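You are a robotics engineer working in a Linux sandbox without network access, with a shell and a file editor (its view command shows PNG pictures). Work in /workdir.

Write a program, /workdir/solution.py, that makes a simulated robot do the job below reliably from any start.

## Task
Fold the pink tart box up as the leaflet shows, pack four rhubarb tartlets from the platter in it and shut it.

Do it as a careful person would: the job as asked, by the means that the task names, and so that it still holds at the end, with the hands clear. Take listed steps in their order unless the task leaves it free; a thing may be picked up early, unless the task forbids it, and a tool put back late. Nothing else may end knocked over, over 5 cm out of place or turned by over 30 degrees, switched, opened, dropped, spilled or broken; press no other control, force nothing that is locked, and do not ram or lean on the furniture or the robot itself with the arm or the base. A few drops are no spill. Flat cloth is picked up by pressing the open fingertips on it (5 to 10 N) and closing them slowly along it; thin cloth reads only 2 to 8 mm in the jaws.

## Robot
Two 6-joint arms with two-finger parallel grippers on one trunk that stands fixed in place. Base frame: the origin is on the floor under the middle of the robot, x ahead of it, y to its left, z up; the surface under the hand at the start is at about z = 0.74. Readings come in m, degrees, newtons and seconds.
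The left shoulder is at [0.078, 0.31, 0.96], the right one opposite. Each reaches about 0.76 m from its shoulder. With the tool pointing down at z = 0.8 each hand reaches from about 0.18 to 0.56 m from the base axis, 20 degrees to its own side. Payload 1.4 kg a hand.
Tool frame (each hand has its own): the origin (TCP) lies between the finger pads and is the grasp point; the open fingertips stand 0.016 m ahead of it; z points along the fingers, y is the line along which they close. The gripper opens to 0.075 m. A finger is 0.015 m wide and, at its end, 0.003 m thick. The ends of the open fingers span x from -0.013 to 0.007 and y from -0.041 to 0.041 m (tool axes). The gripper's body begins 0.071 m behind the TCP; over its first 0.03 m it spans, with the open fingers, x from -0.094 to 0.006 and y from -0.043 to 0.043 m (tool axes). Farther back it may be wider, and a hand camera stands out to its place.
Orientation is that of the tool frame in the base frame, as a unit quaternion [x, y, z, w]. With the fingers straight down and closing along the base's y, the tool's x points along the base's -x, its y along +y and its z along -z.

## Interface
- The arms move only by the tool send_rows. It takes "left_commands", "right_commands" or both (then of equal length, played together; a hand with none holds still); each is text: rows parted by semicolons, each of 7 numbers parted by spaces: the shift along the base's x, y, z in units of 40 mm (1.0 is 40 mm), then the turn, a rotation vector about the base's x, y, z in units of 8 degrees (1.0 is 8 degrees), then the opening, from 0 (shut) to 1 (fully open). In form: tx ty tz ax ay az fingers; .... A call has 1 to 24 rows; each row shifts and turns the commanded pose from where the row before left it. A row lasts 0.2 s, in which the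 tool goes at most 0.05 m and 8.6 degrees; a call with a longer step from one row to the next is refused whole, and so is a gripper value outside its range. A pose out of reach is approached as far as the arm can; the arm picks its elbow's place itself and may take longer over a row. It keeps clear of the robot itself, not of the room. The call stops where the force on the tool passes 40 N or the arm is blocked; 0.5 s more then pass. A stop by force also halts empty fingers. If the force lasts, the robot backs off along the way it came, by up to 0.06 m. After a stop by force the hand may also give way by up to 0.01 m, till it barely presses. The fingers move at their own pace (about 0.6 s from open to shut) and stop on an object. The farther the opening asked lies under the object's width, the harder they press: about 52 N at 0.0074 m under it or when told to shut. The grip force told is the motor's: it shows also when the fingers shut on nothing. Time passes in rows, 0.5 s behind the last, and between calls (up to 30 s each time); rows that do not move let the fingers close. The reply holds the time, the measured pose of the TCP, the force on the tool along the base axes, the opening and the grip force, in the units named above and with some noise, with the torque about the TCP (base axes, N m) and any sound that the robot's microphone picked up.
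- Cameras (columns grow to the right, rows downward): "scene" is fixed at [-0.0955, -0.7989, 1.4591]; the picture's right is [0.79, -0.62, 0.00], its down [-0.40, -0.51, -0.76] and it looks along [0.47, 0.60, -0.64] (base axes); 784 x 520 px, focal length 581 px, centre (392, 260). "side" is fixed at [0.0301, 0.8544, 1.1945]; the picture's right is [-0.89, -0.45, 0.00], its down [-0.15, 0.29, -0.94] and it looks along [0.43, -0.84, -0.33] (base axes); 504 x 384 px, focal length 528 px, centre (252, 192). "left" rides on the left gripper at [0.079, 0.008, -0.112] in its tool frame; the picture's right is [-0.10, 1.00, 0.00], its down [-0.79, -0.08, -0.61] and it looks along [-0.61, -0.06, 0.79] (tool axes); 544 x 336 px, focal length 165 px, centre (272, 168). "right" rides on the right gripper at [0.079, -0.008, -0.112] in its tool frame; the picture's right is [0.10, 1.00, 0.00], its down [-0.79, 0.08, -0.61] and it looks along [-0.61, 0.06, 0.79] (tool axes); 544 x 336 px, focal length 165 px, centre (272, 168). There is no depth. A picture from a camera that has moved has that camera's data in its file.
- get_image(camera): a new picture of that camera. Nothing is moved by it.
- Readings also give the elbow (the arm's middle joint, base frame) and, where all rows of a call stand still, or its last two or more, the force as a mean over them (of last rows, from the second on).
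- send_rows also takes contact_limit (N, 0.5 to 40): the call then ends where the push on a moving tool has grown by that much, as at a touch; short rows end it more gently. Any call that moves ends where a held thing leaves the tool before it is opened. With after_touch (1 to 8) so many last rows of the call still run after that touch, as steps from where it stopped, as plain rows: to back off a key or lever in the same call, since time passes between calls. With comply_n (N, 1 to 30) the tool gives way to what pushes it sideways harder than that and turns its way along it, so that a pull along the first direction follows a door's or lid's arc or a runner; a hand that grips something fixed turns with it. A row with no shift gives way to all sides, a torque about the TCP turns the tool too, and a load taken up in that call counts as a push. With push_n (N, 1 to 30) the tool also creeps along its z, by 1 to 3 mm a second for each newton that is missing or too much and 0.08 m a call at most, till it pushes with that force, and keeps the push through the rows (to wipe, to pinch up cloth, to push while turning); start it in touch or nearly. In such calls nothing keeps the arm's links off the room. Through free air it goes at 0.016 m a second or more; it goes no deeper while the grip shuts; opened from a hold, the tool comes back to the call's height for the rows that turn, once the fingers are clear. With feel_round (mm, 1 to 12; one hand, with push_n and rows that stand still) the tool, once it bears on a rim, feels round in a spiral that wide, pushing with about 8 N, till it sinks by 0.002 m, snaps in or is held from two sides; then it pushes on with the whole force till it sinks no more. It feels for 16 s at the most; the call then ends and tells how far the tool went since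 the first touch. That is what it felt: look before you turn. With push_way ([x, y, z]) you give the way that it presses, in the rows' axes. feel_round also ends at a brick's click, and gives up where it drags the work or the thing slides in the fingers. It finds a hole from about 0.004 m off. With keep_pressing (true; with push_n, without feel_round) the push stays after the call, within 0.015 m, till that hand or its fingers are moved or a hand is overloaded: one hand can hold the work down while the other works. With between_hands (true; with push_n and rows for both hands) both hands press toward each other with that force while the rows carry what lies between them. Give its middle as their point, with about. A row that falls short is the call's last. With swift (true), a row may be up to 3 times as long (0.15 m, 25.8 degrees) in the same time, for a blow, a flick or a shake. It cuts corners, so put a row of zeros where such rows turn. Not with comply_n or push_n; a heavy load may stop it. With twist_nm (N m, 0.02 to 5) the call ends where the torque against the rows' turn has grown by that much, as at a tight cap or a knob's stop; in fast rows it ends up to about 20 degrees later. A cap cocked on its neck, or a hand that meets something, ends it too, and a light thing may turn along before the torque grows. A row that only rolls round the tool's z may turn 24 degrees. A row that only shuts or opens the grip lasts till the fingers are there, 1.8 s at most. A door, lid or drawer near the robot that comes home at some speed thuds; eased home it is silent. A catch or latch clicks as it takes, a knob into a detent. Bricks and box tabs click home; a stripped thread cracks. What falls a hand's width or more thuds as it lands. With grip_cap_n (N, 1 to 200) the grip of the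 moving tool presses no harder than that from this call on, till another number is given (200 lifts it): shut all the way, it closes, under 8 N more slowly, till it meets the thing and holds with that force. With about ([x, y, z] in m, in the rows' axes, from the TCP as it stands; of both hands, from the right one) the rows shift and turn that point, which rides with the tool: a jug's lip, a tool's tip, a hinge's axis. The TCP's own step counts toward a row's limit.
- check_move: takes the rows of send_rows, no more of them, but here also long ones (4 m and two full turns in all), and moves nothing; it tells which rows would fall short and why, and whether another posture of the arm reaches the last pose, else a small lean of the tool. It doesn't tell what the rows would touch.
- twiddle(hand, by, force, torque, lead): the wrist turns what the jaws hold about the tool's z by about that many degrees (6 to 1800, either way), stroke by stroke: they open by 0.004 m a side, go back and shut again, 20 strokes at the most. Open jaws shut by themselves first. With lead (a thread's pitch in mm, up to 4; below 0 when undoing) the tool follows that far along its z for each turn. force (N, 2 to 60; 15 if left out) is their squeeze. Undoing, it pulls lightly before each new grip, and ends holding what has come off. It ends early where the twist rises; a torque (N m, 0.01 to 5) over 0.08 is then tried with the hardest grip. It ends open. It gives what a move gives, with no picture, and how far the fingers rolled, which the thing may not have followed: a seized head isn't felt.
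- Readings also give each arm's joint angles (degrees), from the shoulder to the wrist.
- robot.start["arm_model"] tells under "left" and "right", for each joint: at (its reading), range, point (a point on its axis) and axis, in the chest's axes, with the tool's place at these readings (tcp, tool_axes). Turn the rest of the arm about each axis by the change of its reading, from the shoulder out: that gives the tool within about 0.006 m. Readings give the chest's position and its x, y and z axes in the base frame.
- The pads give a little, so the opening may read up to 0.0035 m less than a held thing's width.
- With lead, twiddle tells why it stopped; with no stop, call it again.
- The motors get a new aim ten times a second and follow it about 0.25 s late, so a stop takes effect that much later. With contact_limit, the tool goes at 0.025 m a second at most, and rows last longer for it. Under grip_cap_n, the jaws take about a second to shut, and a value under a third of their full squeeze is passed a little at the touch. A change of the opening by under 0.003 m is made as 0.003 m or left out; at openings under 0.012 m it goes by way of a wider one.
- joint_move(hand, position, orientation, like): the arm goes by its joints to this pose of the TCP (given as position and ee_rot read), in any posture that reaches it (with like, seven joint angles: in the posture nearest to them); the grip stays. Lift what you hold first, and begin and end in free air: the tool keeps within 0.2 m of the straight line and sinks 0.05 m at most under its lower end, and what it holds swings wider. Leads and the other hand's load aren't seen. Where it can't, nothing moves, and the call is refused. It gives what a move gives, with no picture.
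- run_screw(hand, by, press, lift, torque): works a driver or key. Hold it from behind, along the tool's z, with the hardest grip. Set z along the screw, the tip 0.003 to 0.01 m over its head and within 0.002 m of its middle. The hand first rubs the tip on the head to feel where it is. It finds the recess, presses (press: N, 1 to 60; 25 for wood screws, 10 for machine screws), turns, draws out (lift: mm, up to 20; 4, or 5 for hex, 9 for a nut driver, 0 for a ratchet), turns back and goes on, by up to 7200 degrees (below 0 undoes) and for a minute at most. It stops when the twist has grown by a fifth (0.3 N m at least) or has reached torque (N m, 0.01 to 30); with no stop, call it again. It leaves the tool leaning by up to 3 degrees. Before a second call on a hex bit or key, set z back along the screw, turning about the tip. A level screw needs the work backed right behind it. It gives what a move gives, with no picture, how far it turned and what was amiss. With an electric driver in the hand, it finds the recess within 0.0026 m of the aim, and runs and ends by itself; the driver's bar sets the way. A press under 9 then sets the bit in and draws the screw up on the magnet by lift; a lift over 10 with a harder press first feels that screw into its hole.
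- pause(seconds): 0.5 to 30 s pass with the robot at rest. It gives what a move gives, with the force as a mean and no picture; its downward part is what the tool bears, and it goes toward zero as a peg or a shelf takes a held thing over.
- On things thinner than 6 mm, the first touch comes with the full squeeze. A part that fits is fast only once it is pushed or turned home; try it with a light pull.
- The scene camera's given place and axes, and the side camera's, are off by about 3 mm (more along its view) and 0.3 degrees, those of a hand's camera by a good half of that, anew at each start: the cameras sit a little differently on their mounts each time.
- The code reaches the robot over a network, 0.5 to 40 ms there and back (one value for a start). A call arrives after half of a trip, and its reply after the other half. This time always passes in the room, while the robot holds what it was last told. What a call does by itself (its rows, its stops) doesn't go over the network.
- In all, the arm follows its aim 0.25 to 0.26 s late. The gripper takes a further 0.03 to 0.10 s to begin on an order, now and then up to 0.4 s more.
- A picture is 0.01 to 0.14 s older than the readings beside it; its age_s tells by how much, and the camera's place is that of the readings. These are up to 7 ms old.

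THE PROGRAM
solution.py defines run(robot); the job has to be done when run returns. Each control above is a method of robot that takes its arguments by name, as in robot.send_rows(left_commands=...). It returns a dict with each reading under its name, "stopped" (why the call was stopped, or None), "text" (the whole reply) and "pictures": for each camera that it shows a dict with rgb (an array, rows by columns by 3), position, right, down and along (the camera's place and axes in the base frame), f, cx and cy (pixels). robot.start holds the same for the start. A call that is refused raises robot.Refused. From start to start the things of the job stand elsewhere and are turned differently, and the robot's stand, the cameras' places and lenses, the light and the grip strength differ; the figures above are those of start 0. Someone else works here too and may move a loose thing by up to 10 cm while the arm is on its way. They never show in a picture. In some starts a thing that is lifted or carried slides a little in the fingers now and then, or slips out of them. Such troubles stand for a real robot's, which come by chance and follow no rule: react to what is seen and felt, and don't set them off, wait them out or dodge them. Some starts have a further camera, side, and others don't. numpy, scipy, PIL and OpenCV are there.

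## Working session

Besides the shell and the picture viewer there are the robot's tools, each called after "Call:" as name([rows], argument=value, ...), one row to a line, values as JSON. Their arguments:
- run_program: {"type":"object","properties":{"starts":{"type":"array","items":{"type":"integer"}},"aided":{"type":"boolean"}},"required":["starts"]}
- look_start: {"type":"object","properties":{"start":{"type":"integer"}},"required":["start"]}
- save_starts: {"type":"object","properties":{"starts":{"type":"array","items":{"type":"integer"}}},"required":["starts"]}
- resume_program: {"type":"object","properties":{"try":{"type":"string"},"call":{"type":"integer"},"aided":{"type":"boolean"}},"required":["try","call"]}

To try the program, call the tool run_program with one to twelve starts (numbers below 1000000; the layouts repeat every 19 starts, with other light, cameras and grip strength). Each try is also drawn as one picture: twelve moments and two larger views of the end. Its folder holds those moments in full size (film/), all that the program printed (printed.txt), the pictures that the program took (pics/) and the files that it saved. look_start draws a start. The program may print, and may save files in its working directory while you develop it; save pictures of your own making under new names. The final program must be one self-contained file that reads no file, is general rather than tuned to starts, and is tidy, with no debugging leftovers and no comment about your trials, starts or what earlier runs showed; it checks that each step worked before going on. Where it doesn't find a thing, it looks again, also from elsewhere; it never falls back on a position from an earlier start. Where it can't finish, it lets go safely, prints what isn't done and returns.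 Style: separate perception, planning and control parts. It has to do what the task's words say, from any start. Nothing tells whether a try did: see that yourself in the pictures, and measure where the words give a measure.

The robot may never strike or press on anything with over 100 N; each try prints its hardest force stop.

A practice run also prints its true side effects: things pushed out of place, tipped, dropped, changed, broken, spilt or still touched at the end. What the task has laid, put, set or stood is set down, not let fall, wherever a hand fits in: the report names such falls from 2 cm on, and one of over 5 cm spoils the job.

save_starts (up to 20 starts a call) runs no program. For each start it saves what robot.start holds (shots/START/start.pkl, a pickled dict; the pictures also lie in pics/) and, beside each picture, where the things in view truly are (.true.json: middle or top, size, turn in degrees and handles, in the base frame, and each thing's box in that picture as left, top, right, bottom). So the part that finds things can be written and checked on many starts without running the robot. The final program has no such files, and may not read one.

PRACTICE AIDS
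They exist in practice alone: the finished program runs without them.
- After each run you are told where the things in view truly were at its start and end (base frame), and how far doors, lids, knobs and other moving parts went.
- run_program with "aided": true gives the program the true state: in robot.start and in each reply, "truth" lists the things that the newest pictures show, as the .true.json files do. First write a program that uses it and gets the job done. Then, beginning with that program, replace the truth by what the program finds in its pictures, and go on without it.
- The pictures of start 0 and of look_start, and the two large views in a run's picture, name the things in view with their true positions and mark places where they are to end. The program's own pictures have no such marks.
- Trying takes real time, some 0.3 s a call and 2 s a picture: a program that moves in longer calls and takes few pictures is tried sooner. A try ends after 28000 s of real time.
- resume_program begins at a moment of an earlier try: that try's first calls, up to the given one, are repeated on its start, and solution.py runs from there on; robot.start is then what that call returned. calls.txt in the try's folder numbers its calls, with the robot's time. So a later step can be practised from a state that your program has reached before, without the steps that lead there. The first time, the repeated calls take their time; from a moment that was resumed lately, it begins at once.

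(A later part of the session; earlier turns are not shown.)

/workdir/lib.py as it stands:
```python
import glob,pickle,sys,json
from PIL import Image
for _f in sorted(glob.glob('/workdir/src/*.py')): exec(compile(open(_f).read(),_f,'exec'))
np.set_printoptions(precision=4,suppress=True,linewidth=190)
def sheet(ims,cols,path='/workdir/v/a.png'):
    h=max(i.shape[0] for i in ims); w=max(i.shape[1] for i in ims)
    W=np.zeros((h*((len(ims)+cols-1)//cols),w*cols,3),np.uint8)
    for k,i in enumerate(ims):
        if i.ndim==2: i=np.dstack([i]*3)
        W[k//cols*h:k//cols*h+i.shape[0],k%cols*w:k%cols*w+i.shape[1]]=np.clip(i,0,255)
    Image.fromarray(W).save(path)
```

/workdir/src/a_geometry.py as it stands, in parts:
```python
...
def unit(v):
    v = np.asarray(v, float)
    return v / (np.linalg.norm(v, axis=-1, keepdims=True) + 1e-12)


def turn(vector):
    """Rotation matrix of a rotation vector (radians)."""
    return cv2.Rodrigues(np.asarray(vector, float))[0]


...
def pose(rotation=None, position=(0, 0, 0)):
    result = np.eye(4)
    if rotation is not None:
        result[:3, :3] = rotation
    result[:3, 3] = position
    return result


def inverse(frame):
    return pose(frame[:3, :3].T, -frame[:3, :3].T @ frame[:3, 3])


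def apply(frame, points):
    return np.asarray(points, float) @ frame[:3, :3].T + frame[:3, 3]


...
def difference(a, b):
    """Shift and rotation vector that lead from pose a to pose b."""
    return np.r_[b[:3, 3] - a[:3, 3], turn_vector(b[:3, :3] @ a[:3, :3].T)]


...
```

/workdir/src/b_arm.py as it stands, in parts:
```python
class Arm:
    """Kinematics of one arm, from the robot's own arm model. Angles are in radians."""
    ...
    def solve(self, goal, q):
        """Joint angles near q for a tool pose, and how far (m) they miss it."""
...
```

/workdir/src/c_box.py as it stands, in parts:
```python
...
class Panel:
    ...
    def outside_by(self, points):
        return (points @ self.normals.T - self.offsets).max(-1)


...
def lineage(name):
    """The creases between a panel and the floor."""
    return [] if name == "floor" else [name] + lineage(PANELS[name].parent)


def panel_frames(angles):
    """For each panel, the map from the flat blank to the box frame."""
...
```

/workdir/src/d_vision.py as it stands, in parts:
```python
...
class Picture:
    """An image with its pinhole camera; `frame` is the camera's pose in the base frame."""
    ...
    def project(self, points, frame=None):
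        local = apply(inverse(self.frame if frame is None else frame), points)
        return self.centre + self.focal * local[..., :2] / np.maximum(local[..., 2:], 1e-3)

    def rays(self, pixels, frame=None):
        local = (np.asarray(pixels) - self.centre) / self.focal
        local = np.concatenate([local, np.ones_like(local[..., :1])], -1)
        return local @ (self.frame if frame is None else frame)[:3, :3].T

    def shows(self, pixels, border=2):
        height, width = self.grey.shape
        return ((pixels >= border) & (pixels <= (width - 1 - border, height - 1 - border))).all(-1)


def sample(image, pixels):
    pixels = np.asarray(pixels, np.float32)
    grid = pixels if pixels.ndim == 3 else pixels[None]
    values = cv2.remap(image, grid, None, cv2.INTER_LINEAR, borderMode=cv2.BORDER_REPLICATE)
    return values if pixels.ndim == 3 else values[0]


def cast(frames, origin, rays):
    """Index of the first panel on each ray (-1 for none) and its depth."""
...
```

View /workdir/v/a.png

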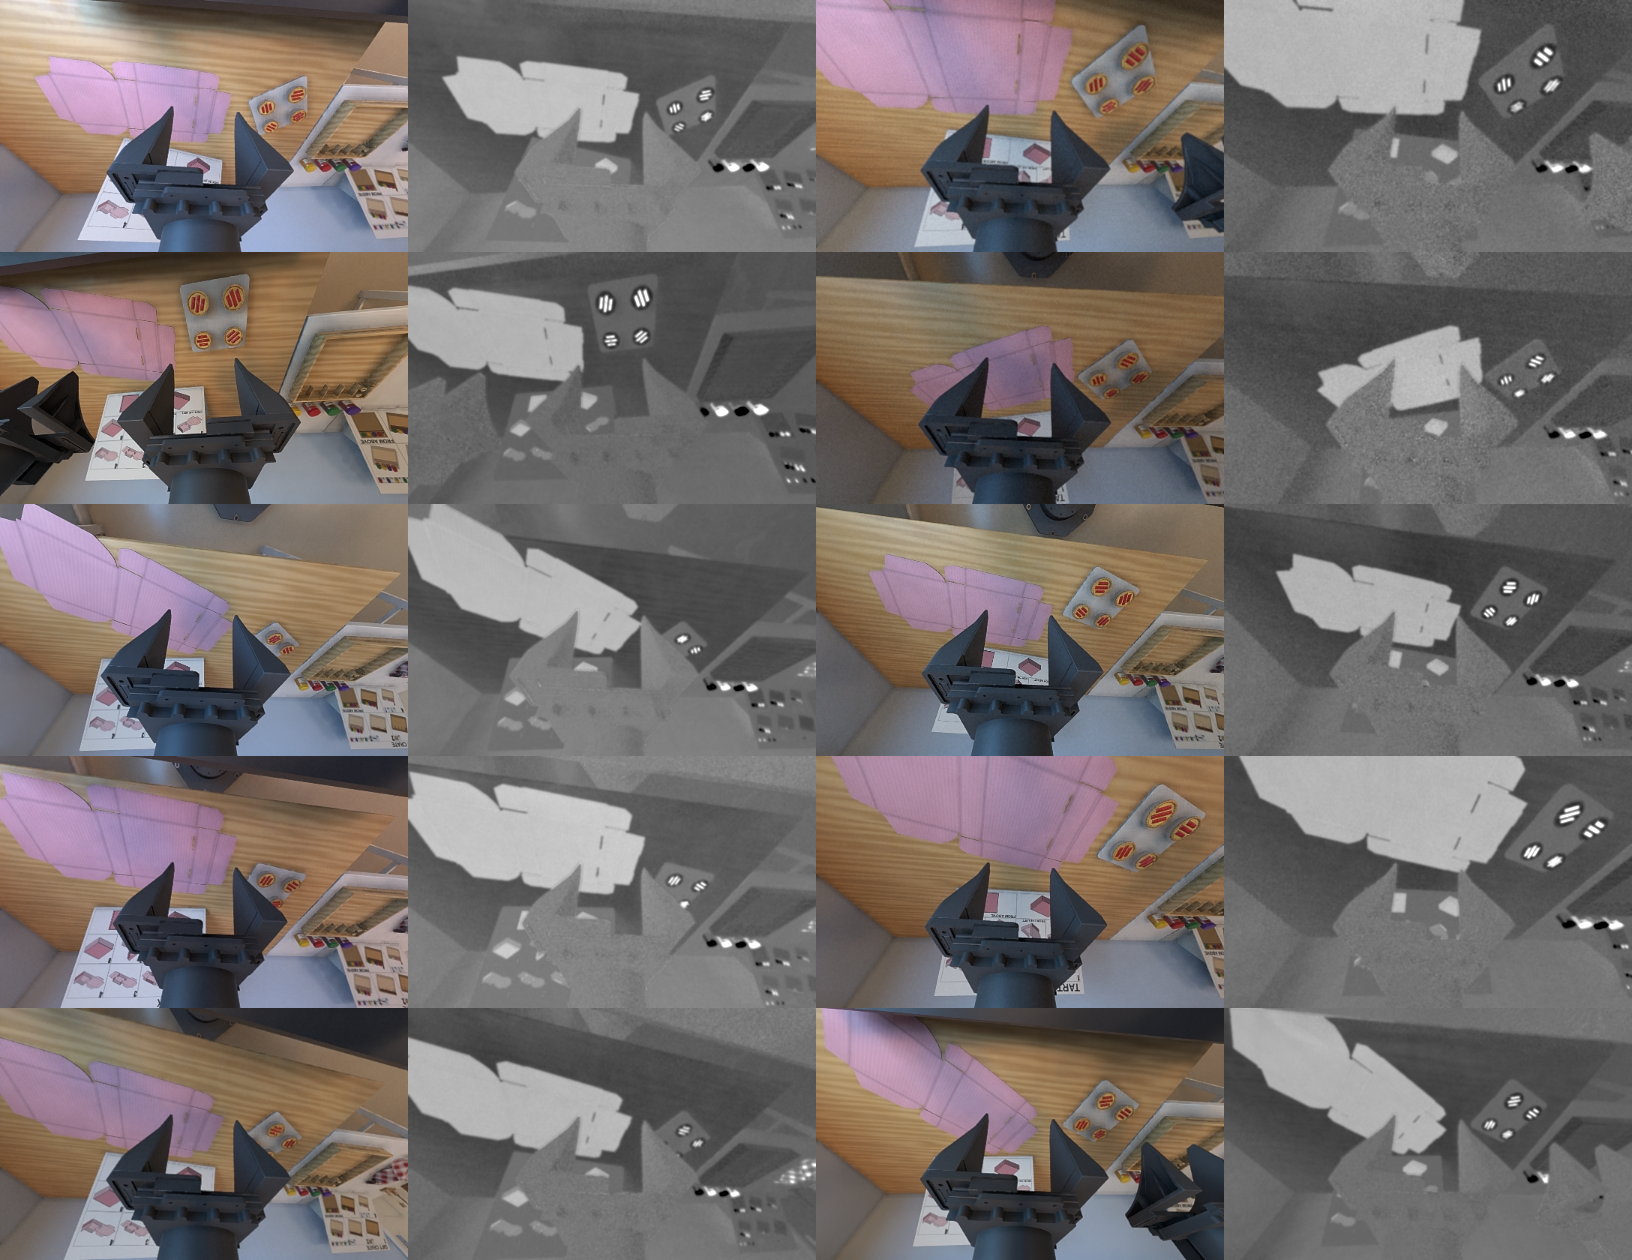

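```bash
cd /workdir; cat > src/d_vision2.py <<'E'
def rim_samples(spacing=0.005):
    """Points along the outline of each panel with their outward normals (flat blank)."""
    result = {}
    for name, panel in PANELS.items():
        points, normals = [], []
        for corner, edge, normal in zip(panel.outline, panel.edges, panel.normals):
            count = max(1, int(np.linalg.norm(edge) / spacing))
            points += [corner + edge * (i + 0.5) / count for i in range(count)]
            normals += [normal] * count
        points, normals = np.array(points), np.array(normals)
        beyond = points + 0.0003 * normals
        crease = np.any([p.outside_by(beyond) < 0 for p in PANELS.values()], 0)
        result[name] = points, normals, crease
    return result


RIMS = rim_samples()
CARRIES = np.array([[crease in lineage(name) for crease in NAMES] for name in NAMES])


class Edges:
    """The edges of the box that a camera (pose in the box frame) should see."""

    def __init__(self, picture, camera, angles):
        self.picture, self.camera = picture, camera
        self.frames = panel_frames(angles)
        eye = camera[:3, 3]
        parts = []
        for index, name in enumerate(NAMES):
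            frame = self.frames[name]
            points, normals, crease = RIMS[name]
            face = np.sign(apply(inverse(frame), eye)[2])
            points = apply(frame, points + face * CARD / 2 * Z)
            parts.append((points, normals @ frame[:3, :3].T, np.cross(Z, normals) @ frame[:3, :3].T,
                          crease, np.full(len(points), index)))
        points, outward, along, crease, panel = map(np.concatenate, zip(*parts))
        pixels = picture.project(points, camera)
        across = unit((picture.project(points + 1e-4 * along, camera) - pixels)[:, ::-1] * (1, -1))
        spread = ((picture.project(points + 1e-3 * outward, camera) - pixels) * across).sum(1)
        across *= np.sign(spread)[:, None]
        depth = (points - eye) @ camera[:3, 2]
        inside, _ = cast(self.frames, eye, picture.rays(pixels - 1.5 * across, camera))
        close, close_depth = cast(self.frames, eye, picture.rays(pixels + 1.5 * across, camera))
        beyond, _ = cast(self.frames, eye, picture.rays(pixels + 5 * across, camera))
        seen = picture.shows(pixels, 4) & (depth > 0.03) & (inside == panel)
        seen &= close_depth > depth - 0.004
        self.points, self.pixels, self.across = points[seen], pixels[seen], across[seen]
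        self.panel, self.crease, self.outward = panel[seen], crease[seen], outward[seen]
        self.outline = ((close < 0) & (beyond < 0))[seen]

    def match(self, reach):
        """How many pixels outward each edge is seen, and whether it is seen at all."""
        steps = np.arange(-reach - 3, reach + 3.01, 0.5)
        line = self.pixels[:, None] + steps[:, None] * self.across[:, None]
        pink = sample(self.picture.pink, line)
        drop = pink[:, 4:-8] - pink[:, 8:-4]
        fits = (pink[:, :-12] > 0.1) & (pink[:, :-12] < 0.32) & (pink[:, 12:] < -0.02)
        fits &= self.picture.shows(line[:, 6:-6])
        score = drop * fits * (1 - 0.5 * (steps[6:-6] / reach) ** 2)
        best = np.clip(score.argmax(1), 1, drop.shape[1] - 2)
        rows = np.arange(len(best))
        a, b, c = (drop[rows, best + k] for k in (-1, 0, 1))
        fine = np.clip(0.5 * (a - c) / np.minimum(a - 2 * b + c, -1e-6), -1, 1)
        return steps[6:-6][best] + 0.5 * fine, (score[rows, best] > 0.04) & self.outline

    def slopes(self):
        """Pixels outward for a twist of the box (m, rad) and for each crease (rad)."""
        rotation = self.camera[:3, :3]
        local = (self.points - self.camera[:3, 3]) @ rotation
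        gradient = np.c_[self.across, -(self.across * local[:, :2]).sum(1) / local[:, 2]]
        gradient = (gradient * self.picture.focal / local[:, 2:]) @ rotation.T
        twist = np.c_[gradient, np.cross(self.points, gradient)]
        screws = []
        for name in NAMES:
            axis = self.frames[name][:3, :3] @ PANELS[name].axis
            screws.append(np.r_[np.cross(apply(self.frames[name], PANELS[name].pivot), axis), axis])
        return twist, twist @ np.array(screws).T * CARRIES[self.panel]


E
cat >> lib.py <<'E'
def fitcam(p,cam,angles={},reaches=(24,16,10,6,4,3,2,2)):
    c0=cam.copy()
    for reach in reaches:
        e=Edges(p,cam,angles)
        if len(e.pixels)<5: return cam,None,None,None
        r,ok=e.match(reach); J=e.slopes()[0]
        d=np.zeros(6)
        for it in range(4):
            w=ok/(1+((r-J@d)/(reach/(2 if it==0 else 5)))**2)
            Hh=(J.T*w)@J+np.diag([1/.02**2]*3+[1/.1**2]*3)*reach
            d=np.linalg.solve(Hh,(J.T*w)@r)
        cam=inverse(pose(turn(d[3:]),d[:3]))@cam
    return cam,e,(r-J@d,ok),Hh
def draw(p,cam,angles={},sc=2,col=(0,255,0)):
    im=cv2.resize(p.rgb,None,fx=sc,fy=sc,interpolation=cv2.INTER_CUBIC)
    e=Edges(p,cam,angles)
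    for px,o in zip(e.pixels,e.outline): cv2.circle(im,tuple(np.round((px+.5)*sc-.5).astype(int)),1,col if o else (0,0,255),-1)
    return im
def boxpose(x,y,a): return pose(turn(Z*a),[x,y,TABLE+CARD/2])
E
cat > t2.py <<'E'
from lib import *
import time
TP=pickle.load(open('true_poses.pkl','rb')); out=[]; ims=[]
for s in (16,13,11):
    B=boxpose(*TP[s])
    for e in pickle.load(open(f'runs/003_start{s}/log.pkl','rb')):
        if e[0]=='pic' and e[1] in('left','right'):
            p=Picture(e[2]); t0=time.time(); cam,ed,res,Hh=fitcam(p,inverse(B)@p.frame)
            if ed is None: continue
            side=e[1]; r=e[3]
            T=pose(Rotation.from_quat(r[side+'_ee_rot']).as_matrix(),r[side+'_position'])
            mount=inverse(T)@p.frame
            Tt=B@cam@inverse(mount); d=difference(T,Tt)
            out.append((s,side,e[2],r,cam,Hh))
            if s==16: print(s,side,np.round(r[side+'_joint angles'])[Arm.JOINTS],np.round(d[:3]*1e3,1),np.round(np.degrees(d[3:]),1),'tool',np.round(T[:3,:3].T@d[:3]*1e3,1),np.round(np.degrees(T[:3,:3].T@d[3:]),1),res[1].sum(),round(np.median(np.abs(res[0][res[1]])),2),mount[:3,3])
            if len(ims)<6: ims.append(draw(p,cam,sc=1.5))
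print(time.time()-t0)
pickle.dump(out,open('fits.pkl','wb')); sheet(ims,2)
E
python3 t2.py
```

```text
16 right [ 19.  20. 126.   2.  58.  72.] [-6.  -4.3  3.1] [ 0.7 -3.4 -0.3] tool [ 2.9 -3.8 -6.5] [-2.6 -1.4 -1.8] 109 0.21 [ 0.0778 -0.0074 -0.112 ]
16 right [-14.  42.  71.  78.  65. -16.] [-2.9 -3.2 -6.8] [-1.3 -3.2 -0.1] tool [ 2.5 -6.   4.8] [ 1.3 -2.9 -1.3] 188 0.21 [ 0.0779 -0.0084 -0.1123]
16 right [ 22.  35.  98.  61.  78. -28.] [ 1.7  1.8 -3.2] [-0.3 -2.4  0.3] tool [-2.9 -1.   2.7] [ 2.  -1.3 -0.4] 105 0.26 [ 0.0783 -0.0091 -0.1125]
16 right [41. 44. 60. 72. 84. 26.] [-6.5  4.8 -3.2] [ 1.2 -3.7 -0.3] tool [5.1 5.9 3.9] [-0.2 -3.9 -0.2] 153 0.38 [ 0.0782 -0.0085 -0.112 ]
16 right [35. 40. 82. 72. 67. 61.] [-4.7  3.5 -4.8] [ 0.7 -3.3  0.5] tool [3.1 1.  6.8] [-1.8 -2.6 -1.4] 226 0.3 [ 0.0778 -0.0074 -0.1125]
16 right [ 20.  11. 129.  27. 107. -18.] [-0.9  2.1  2. ] [ 0.6 -3.1  0.3] tool [-0.8  1.4 -2.5] [ 1.3 -2.9  0.5] 226 0.3 [ 0.0779 -0.0083 -0.1113]
16 right [ 51.  34.  84.  52.  83. -86.] [-2.7  6.5  2.9] [ 1.  -3.4 -0.6] tool [-6.7 -3.3 -1.5] [ 3.1  1.9 -0.1] 118 0.27 [ 0.0803 -0.0085 -0.1121]
16 right [ 25.  27.  93.  50.  88. -48.] [-3.9  5.8  3.2] [ 0.3 -3.3 -0.2] tool [-4.9  5.1 -3.1] [ 3.1 -1.2 -0.1] 178 0.31 [ 0.0793 -0.0087 -0.1119]
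16 right [ 49.  39.  83.  45.  95. -70.] [-4.7  4.3  4.4] [ 1.2 -3.1 -0.4] tool [-6.1  0.9 -4.7] [3.3 0.5 0.2] 113 0.21 [ 0.0799 -0.0085 -0.1119]
16 right [35. 40. 83. 78. 80. 74.] [-4.2  5.9 -5.5] [ 0.6 -3.9  0.4] tool [5.5 3.4 6.4] [-2.9 -2.6 -0.4] 130 0.24 [ 0.0779 -0.0074 -0.1124]
16 right [  6.  40.  86.  58.  84. -10.] [-1.6 -0.3 -3.3] [-0.2 -3.   0. ] tool [ 1.5 -0.2  3.3] [ 1.  -2.8 -0.3] 146 0.22 [ 0.0778 -0.0084 -0.1123]
16 right [ 20.  38.  86.  54.  68. -29.] [-1.6 -1.4 -1.4] [-0.1 -3.2 -0.4] tool [ 2.4 -0.   0.9] [ 2.4 -1.9 -0.7] 155 0.17 [ 0.0785 -0.0091 -0.1121]
16 right [ -1.  29. 102.  40.  62.  46.] [ 0.4  1.9 -2.6] [-1.5 -1.6 -0.7] tool [0.4 0.3 3.2] [-0.1 -2.3 -0.3] 147 0.25 [ 0.0779 -0.0072 -0.1121]
16 right [ 41.   0. 143.  21. 111. -18.] [-0.6  1.7  3.6] [ 1.5 -2.7 -0. ] tool [-1.6 -0.1 -3.7] [ 1.5 -2.5  0.9] 209 0.24 [ 0.0785 -0.0089 -0.1115]
16 right [ 59.  54.  49.  79. 107. -54.] [-5.8  8.6 -0.6] [ 1.6 -3.2 -0.3] tool [-10.    1.8  -2.2] [ 3.4 -0.1  1.2] 133 0.2 [ 0.0795 -0.009  -0.1119]
16 right [ -5.  21. 120.  22.  71.  46.] [-3.2 -1.1  1. ] [-0.7 -2.6 -0.3] tool [ 1.4 -2.4 -2.2] [-1.4 -2.2 -0.8] 123 0.18 [ 0.0776 -0.0068 -0.1114]
16 right [ 20.  18. 113.  49. 127. -21.] [1.6 0.6 1.9] [ 1.3 -2.2  0.1] tool [-1.1 -1.7 -1.5] [ 0.3 -2.1  1.4] 170 0.28 [ 0.0783 -0.0088 -0.1116]
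16 right [18. 55. 55. 78. 80. 46.] [-2.9  3.6 -3.9] [-0.1 -3.6  0.2] tool [3.3 1.8 4.7] [-1.5 -3.3 -0.6] 150 0.19 [ 0.0778 -0.0075 -0.1122]
16 right [  3.  23. 108.  32.  54.  46.] [-4.9  4.   0.3] [-1.1 -2.9 -0.4] tool [ 6.3 -0.1  1.2] [-0.7 -2.5 -1.7] 110 0.15 [ 0.0776 -0.0075 -0.112 ]
16 right [-14. -18. 140.  36.  86.  50.] [-0.1 -1.6  3.4] [-0.8 -2.4 -0.1] tool [-2.   0.3 -3.1] [-1.8 -1.8 -0.2] 128 0.13 [ 0.0782 -0.0068 -0.1116]
16 right [ 19.  14. 109.  46.  90. -46.] [-1.1 -0.   1.6] [ 0.7 -3.2 -0.4] tool [ 0.2  0.7 -1.8] [ 2.7 -2.   0.3] 199 0.29 [ 0.0787 -0.0089 -0.1118]
16 right [ 50.  -4. 151.   3.  97. -77.] [-2.   4.1  9.5] [ 1.3 -2.4 -0.5] tool [-4.6 -5.4 -7.7] [2.7 0.5 0.2] 149 0.2 [ 0.0798 -0.0085 -0.1117]
16 left [ 46.  47.  70.  64. 116. -57.] [ 7.7 17.1 -0.8] [3.9 3.7 1.8] tool [16.6  2.3  8.5] [4.8 3.  0.8] 147 0.31 [ 0.0787  0.0079 -0.1123]
16 left [ 47.  47.  68.  71. 112. -38.] [ 6.2 19.7  1.2] [3.7 2.8 2.1] tool [18.3  7.   6.4] [ 2.9  4.2 -0.3] 126 0.25 [ 0.0783  0.0074 -0.1122]
16 left [30. 37. 82. 41. 73. 38.] [ 0.4  9.9 -5.7] [3.9 6.8 2. ] tool [-0.9 11.4  1. ] [-4.8  4.9 -4.1] 170 0.2 [ 0.0793  0.0073 -0.1119]
16 left [ 30.  36.  75.  69.  68. -26.] [ 1.7 13.7  1.7] [3.8 5.2 2.2] tool [ 9.8  7.7 -6.2] [ 1.7  4.9 -4.5] 159 0.3 [ 0.0794  0.0077 -0.1119]
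16 left [ 60.  25. 109.  47. 119. -51.] [12.7 23.5 -1.8] [4.6 2.8 2.1] tool [23.5  0.8 12.9] [4.6 3.4 0.7] 187 0.31 [ 0.0787  0.0075 -0.1123]
16 left [25. 48. 74. 50. 54. 20.] [ 3.2 10.   1.5] [3.5 6.5 1.8] tool [-1.6  7.4 -7.4] [-2.3  4.4 -5.7] 160 0.22 [ 0.079   0.0078 -0.1119]
16 left [33. 38. 74. 77. 95. 33.] [ 6.4 13.2  3.9] [3.4 4.9 2.3] tool [-6.  13.8 -2.1] [-3.1  5.3 -1.7] 152 0.33 [ 0.079   0.0072 -0.1122]
16 left [ 59.  65.  49.  80. 117. -44.] [14.5 20.6  3.2] [4.9 1.9 2.2] tool [22.1  7.5 10. ] [3.7 4.4 0.2] 159 0.33 [ 0.0789  0.0079 -0.1121]
16 left [37. 66. 34. 74. 70. 66.] [ 1.3 17.7 -6.5] [4.5 5.3 1.9] tool [-10.4  15.8  -0.1] [-5.7  1.8 -4.1] 180 0.36 [ 0.0792  0.0078 -0.1117]
16 left [ 32.  30. 102.  30.  81.  17.] [-0.4 14.4 -6.4] [2.9 6.1 2.1] tool [ 5.5 14.6  1.8] [-1.8  6.1 -3.3] 161 0.17 [ 0.0794  0.0074 -0.1118]
16 left [ 42.  32.  82.  50.  87. -35.] [ 5.1 20.1 -6.2] [4.  5.3 2.2] tool [19.6  8.9  2.3] [ 3.7  5.3 -2.6] 171 0.2 [ 0.0788  0.0075 -0.1118]
16 left [ 54.  42.  73.  77. 120.  41.] [14.2 18.6  5.1] [4.3 3.6 2.2] tool [-8.2 20.9  8.2] [-3.3  5.   1. ] 144 0.26 [ 0.0792  0.0071 -0.1123]
16 left [35. 40. 74. 65. 96. 13.] [ 1.9 15.4  0.5] [3.7 5.1 2.4] tool [ 3.8 15.   0.9] [-1.7  6.3 -1.7] 146 0.3 [ 0.0791  0.0073 -0.1121]
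16 left [ 56.  42.  97.  14. 125. -65.] [-30.4  27.5   3.8] [ -6.7 -13.2  -8. ] tool [ 18.5 -28.4 -23.3] [-16.1  -4.6   1. ] 80 0.62 [ 0.079   0.0074 -0.1122]
16 left [ 43.  50.  66.  78.  93. -51.] [ 5.3 16.8  7.6] [5.  2.6 2. ] tool [18.4  3.1 -4.7] [ 3.4  4.5 -2.1] 150 0.33 [ 0.0786  0.0075 -0.1122]
16 left [ 44.  20. 100.  56.  76. -44.] [ 2.8 20.7 -2. ] [4.8 4.6 2.1] tool [20.5  3.6 -2.7] [ 3.8  4.6 -3.6] 136 0.24 [ 0.0786  0.0075 -0.1119]
16 left [45. 35. 81. 59. 99. 31.] [ 8.3 19.8 -2.2] [3.9 4.3 2.3] tool [-2.9 20.9  4.5] [-3.1  5.2 -1.5] 163 0.27 [ 0.0794  0.0072 -0.1119]
16 left [37. 32. 88. 57. 95. 82.] [ 6.2 15.3 -5. ] [4.  6.  2.5] tool [-14.7   6.6   6.2] [-7.3  1.3 -1.9] 124 0.17 [ 0.0791  0.0076 -0.1119]
16 left [29. 29. 97. 39. 69. 66.] [ 4.8 10.9 -6.8] [3.5 7.  1.8] tool [-10.9   8.2   1.5] [-6.1  2.6 -4.5] 174 0.33 [ 0.0794  0.0076 -0.1118]
16 left [32. 46. 68. 74. 76.  8.] [ 5.7 14.   6.2] [3.9 5.1 2.7] tool [ 1.8 13.4 -9.3] [-0.9  5.4 -4.3] 190 0.18 [ 0.0787  0.0075 -0.1118]
16 left [43. 42. 82. 51. 68. 36.] [ 8.2 19.7 -2.1] [5.2 5.7 2.2] tool [-5.2 19.8 -6.4] [-3.8  5.  -5. ] 181 0.24 [ 0.0788  0.0074 -0.1116]
16 left [ 52.  43.  74.  49. 107. -53.] [10.8 23.8 -9.4] [4.2 4.5 2.1] tool [24.8  1.1 12.5] [ 5.4  3.6 -0.4] 119 0.23 [ 0.0783  0.0076 -0.1122]
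0.07043027877807617
```

View /workdir/v/a.png

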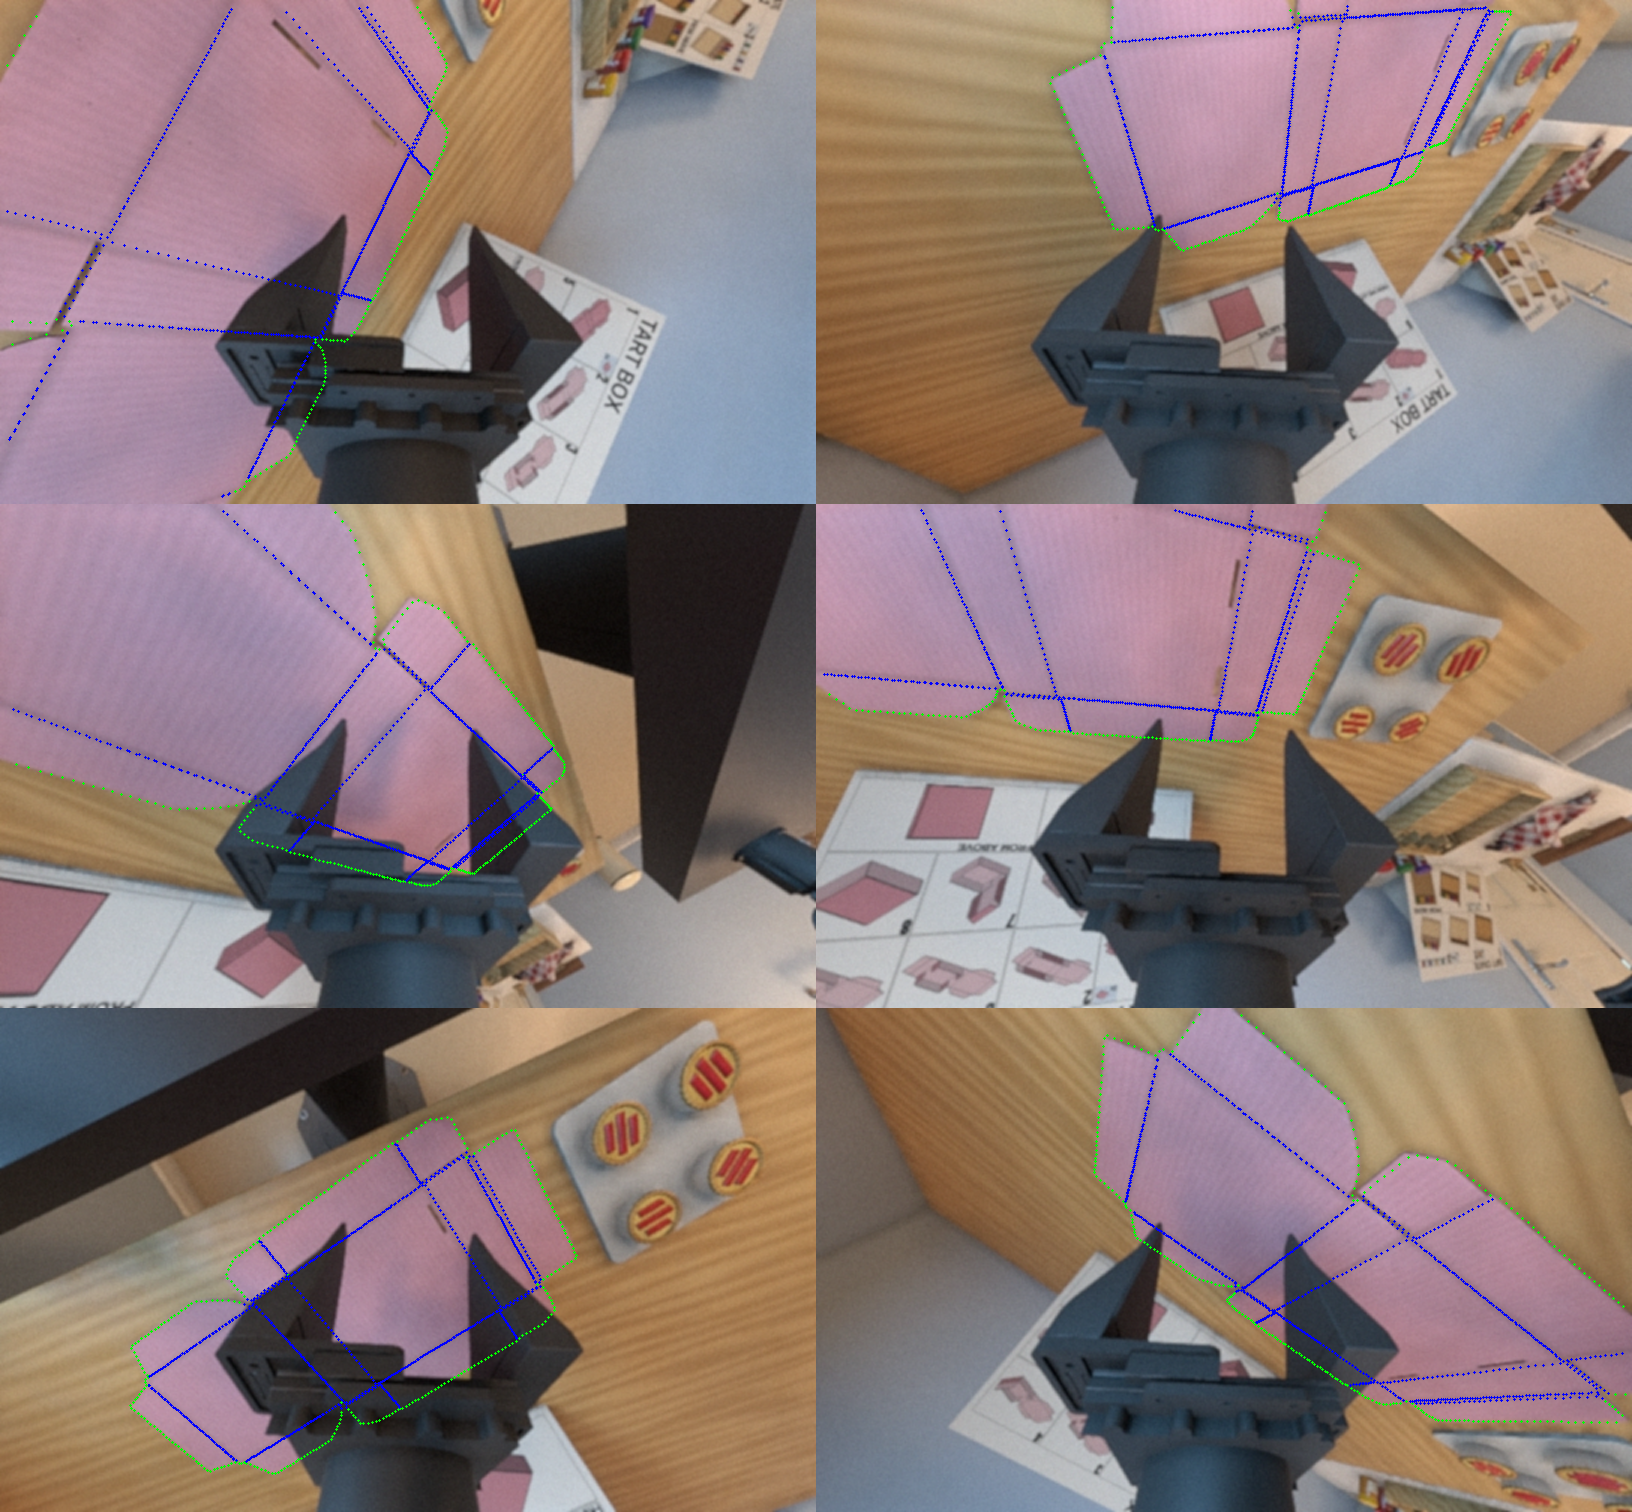

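```bash
cd /workdir; cat > t3.py <<'E'
from lib import *
F=pickle.load(open('fits.pkl','rb'))
res=0.0003
u,v=np.meshgrid(np.arange(-0.37,0.21,res),np.arange(-0.15,0.15,res))
P=np.dstack([v,u,0*u+CARD/2]); acc=0; W=0; R={}
for s,side,pic,r,cam,Hh in F:
    p=Picture(pic); e=Edges(p,cam,{}); d,ok=e.match(3)
    if ok.sum()<110 or np.median(np.abs(d[ok]))>0.4: continue
    g=(e.slopes()[0][:,:3]*e.outward).sum(1)
    for pt,o,pan,dd,gg in zip(e.points[ok],e.outward[ok],e.panel[ok],d[ok],g[ok]):
        facing=(cam[:3,3]-pt)@o>0
        R.setdefault((NAMES[pan],tuple(np.round(o[:2],2).tolist())),[]).append((dd/gg*1e3,gg,facing))
    px=p.project(P,cam); im=sample(p.rgb,px).astype('f')
    rng=np.linalg.norm(P-cam[:3,3],axis=-1)
    w=p.shows(px)*(cv2.erode((im.mean(-1)>90).astype('u1')|cv2.morphologyEx((im.mean(-1)>90).astype('u1'),cv2.MORPH_CLOSE,np.ones((21,21))),np.ones((15,15))))/rng**8*(((P-cam[:3,3])@cam[:3,2])>0.02)
    acc=acc+im*w[...,None]; W=W+w
im=(acc/(W[...,None]+1e-9)); im=np.clip((im-im.mean())*1.8+150,0,255).astype('u1')
for n,pn in PANELS.items():
    for c in pn.outline: cv2.circle(im,(int((c[1]+.37)/res),int((c[0]+.15)/res)),2,(0,0,255),-1)
sheet([im],1)
for k,a in sorted(R.items()):
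    a=np.array(a); a=a[a[:,1]>np.median(a[:,1])]
    print(k,len(a),'facing %.2f (%d) away %.2f'%(np.median(a[a[:,2]>0,0]),(a[:,2]>0).sum(),np.median(a[a[:,2]==0,0])))
E
python3 t3.py 2>/dev/null
```

```text
('back', (0.0, -1.0)) 2 facing 1.09 (2) away nan
('far', (0.0, -1.0)) 11 facing nan (0) away 1.03
('far', (0.0, 1.0)) 7 facing nan (0) away 0.18
('far', (1.0, 0.0)) 1290 facing nan (0) away -0.20
('far back ear', (0.0, -1.0)) 174 facing 3.31 (92) away 2.69
('far back ear', (0.9, -0.43)) 133 facing -0.26 (4) away 0.17
('far back ear', (1.0, 0.0)) 223 facing nan (0) away -0.70
('far front ear', (-1.0, 0.0)) 2 facing -0.16 (2) away nan
('far front ear', (0.0, 1.0)) 289 facing 0.34 (99) away 0.16
('far front ear', (0.9, 0.43)) 154 facing nan (0) away -0.13
('far front ear', (1.0, 0.0)) 203 facing nan (0) away 0.24
('far wing', (0.37, -0.93)) 244 facing 0.25 (8) away 0.41
('far wing', (0.53, 0.85)) 14 facing 0.13 (7) away -0.21
('far wing', (0.75, 0.67)) 87 facing 1.08 (38) away 0.61
('far wing', (0.87, 0.5)) 166 facing 0.76 (19) away 0.44
('far wing', (1.0, 0.0)) 625 facing nan (0) away 0.24
('flap', (-0.97, -0.25)) 118 facing -0.40 (23) away -0.10
('flap', (0.0, -1.0)) 552 facing nan (0) away -0.07
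('flap', (0.97, -0.25)) 214 facing nan (0) away -0.47
('front', (0.0, 1.0)) 20 facing nan (0) away 1.07
('inner', (-1.0, 0.04)) 290 facing 0.27 (108) away 0.32
('inner', (0.0, 1.0)) 1126 facing -0.00 (58) away -0.01
('inner', (1.0, 0.04)) 383 facing 1.30 (9) away 0.52
('lid', (-1.0, 0.0)) 10 facing -0.01 (2) away -0.22
('lid', (0.0, -1.0)) 65 facing 0.17 (2) away -0.34
('lid', (1.0, 0.0)) 63 facing 0.22 (2) away -0.10
('near', (-1.0, 0.0)) 769 facing -0.07 (116) away -0.13
('near', (0.0, -1.0)) 1 facing 1.09 (1) away nan
('near', (0.0, 1.0)) 6 facing nan (0) away 1.29
('near back ear', (-1.0, 0.0)) 98 facing -0.51 (14) away -0.22
('near back ear', (-0.9, -0.43)) 51 facing 0.99 (13) away 0.27
('near back ear', (0.0, -1.0)) 60 facing 0.47 (38) away 0.14
('near back ear', (1.0, 0.0)) 1 facing 0.55 (1) away nan
('near front ear', (-1.0, 0.0)) 226 facing 0.02 (14) away 0.07
('near front ear', (-0.9, 0.43)) 130 facing -0.09 (4) away -0.19
('near front ear', (0.0, 1.0)) 241 facing 0.23 (62) away 0.33
('near front ear', (1.0, 0.0)) 7 facing -0.02 (5) away -0.11
('near wing', (-1.0, 0.0)) 246 facing 0.16 (59) away 0.07
('near wing', (-0.87, 0.5)) 67 facing 0.29 (11) away 0.03
('near wing', (-0.75, 0.67)) 43 facing 0.34 (9) away 0.35
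('near wing', (-0.53, 0.85)) 18 facing 0.32 (5) away -0.07
('near wing', (-0.37, -0.93)) 106 facing 0.31 (4) away 0.23
('top', (-1.0, 0.0)) 10 facing 1.03 (3) away 0.47
('top', (0.0, 1.0)) 1 facing nan (0) away 5.07
('top', (1.0, 0.0)) 10 facing nan (0) away 0.48
```

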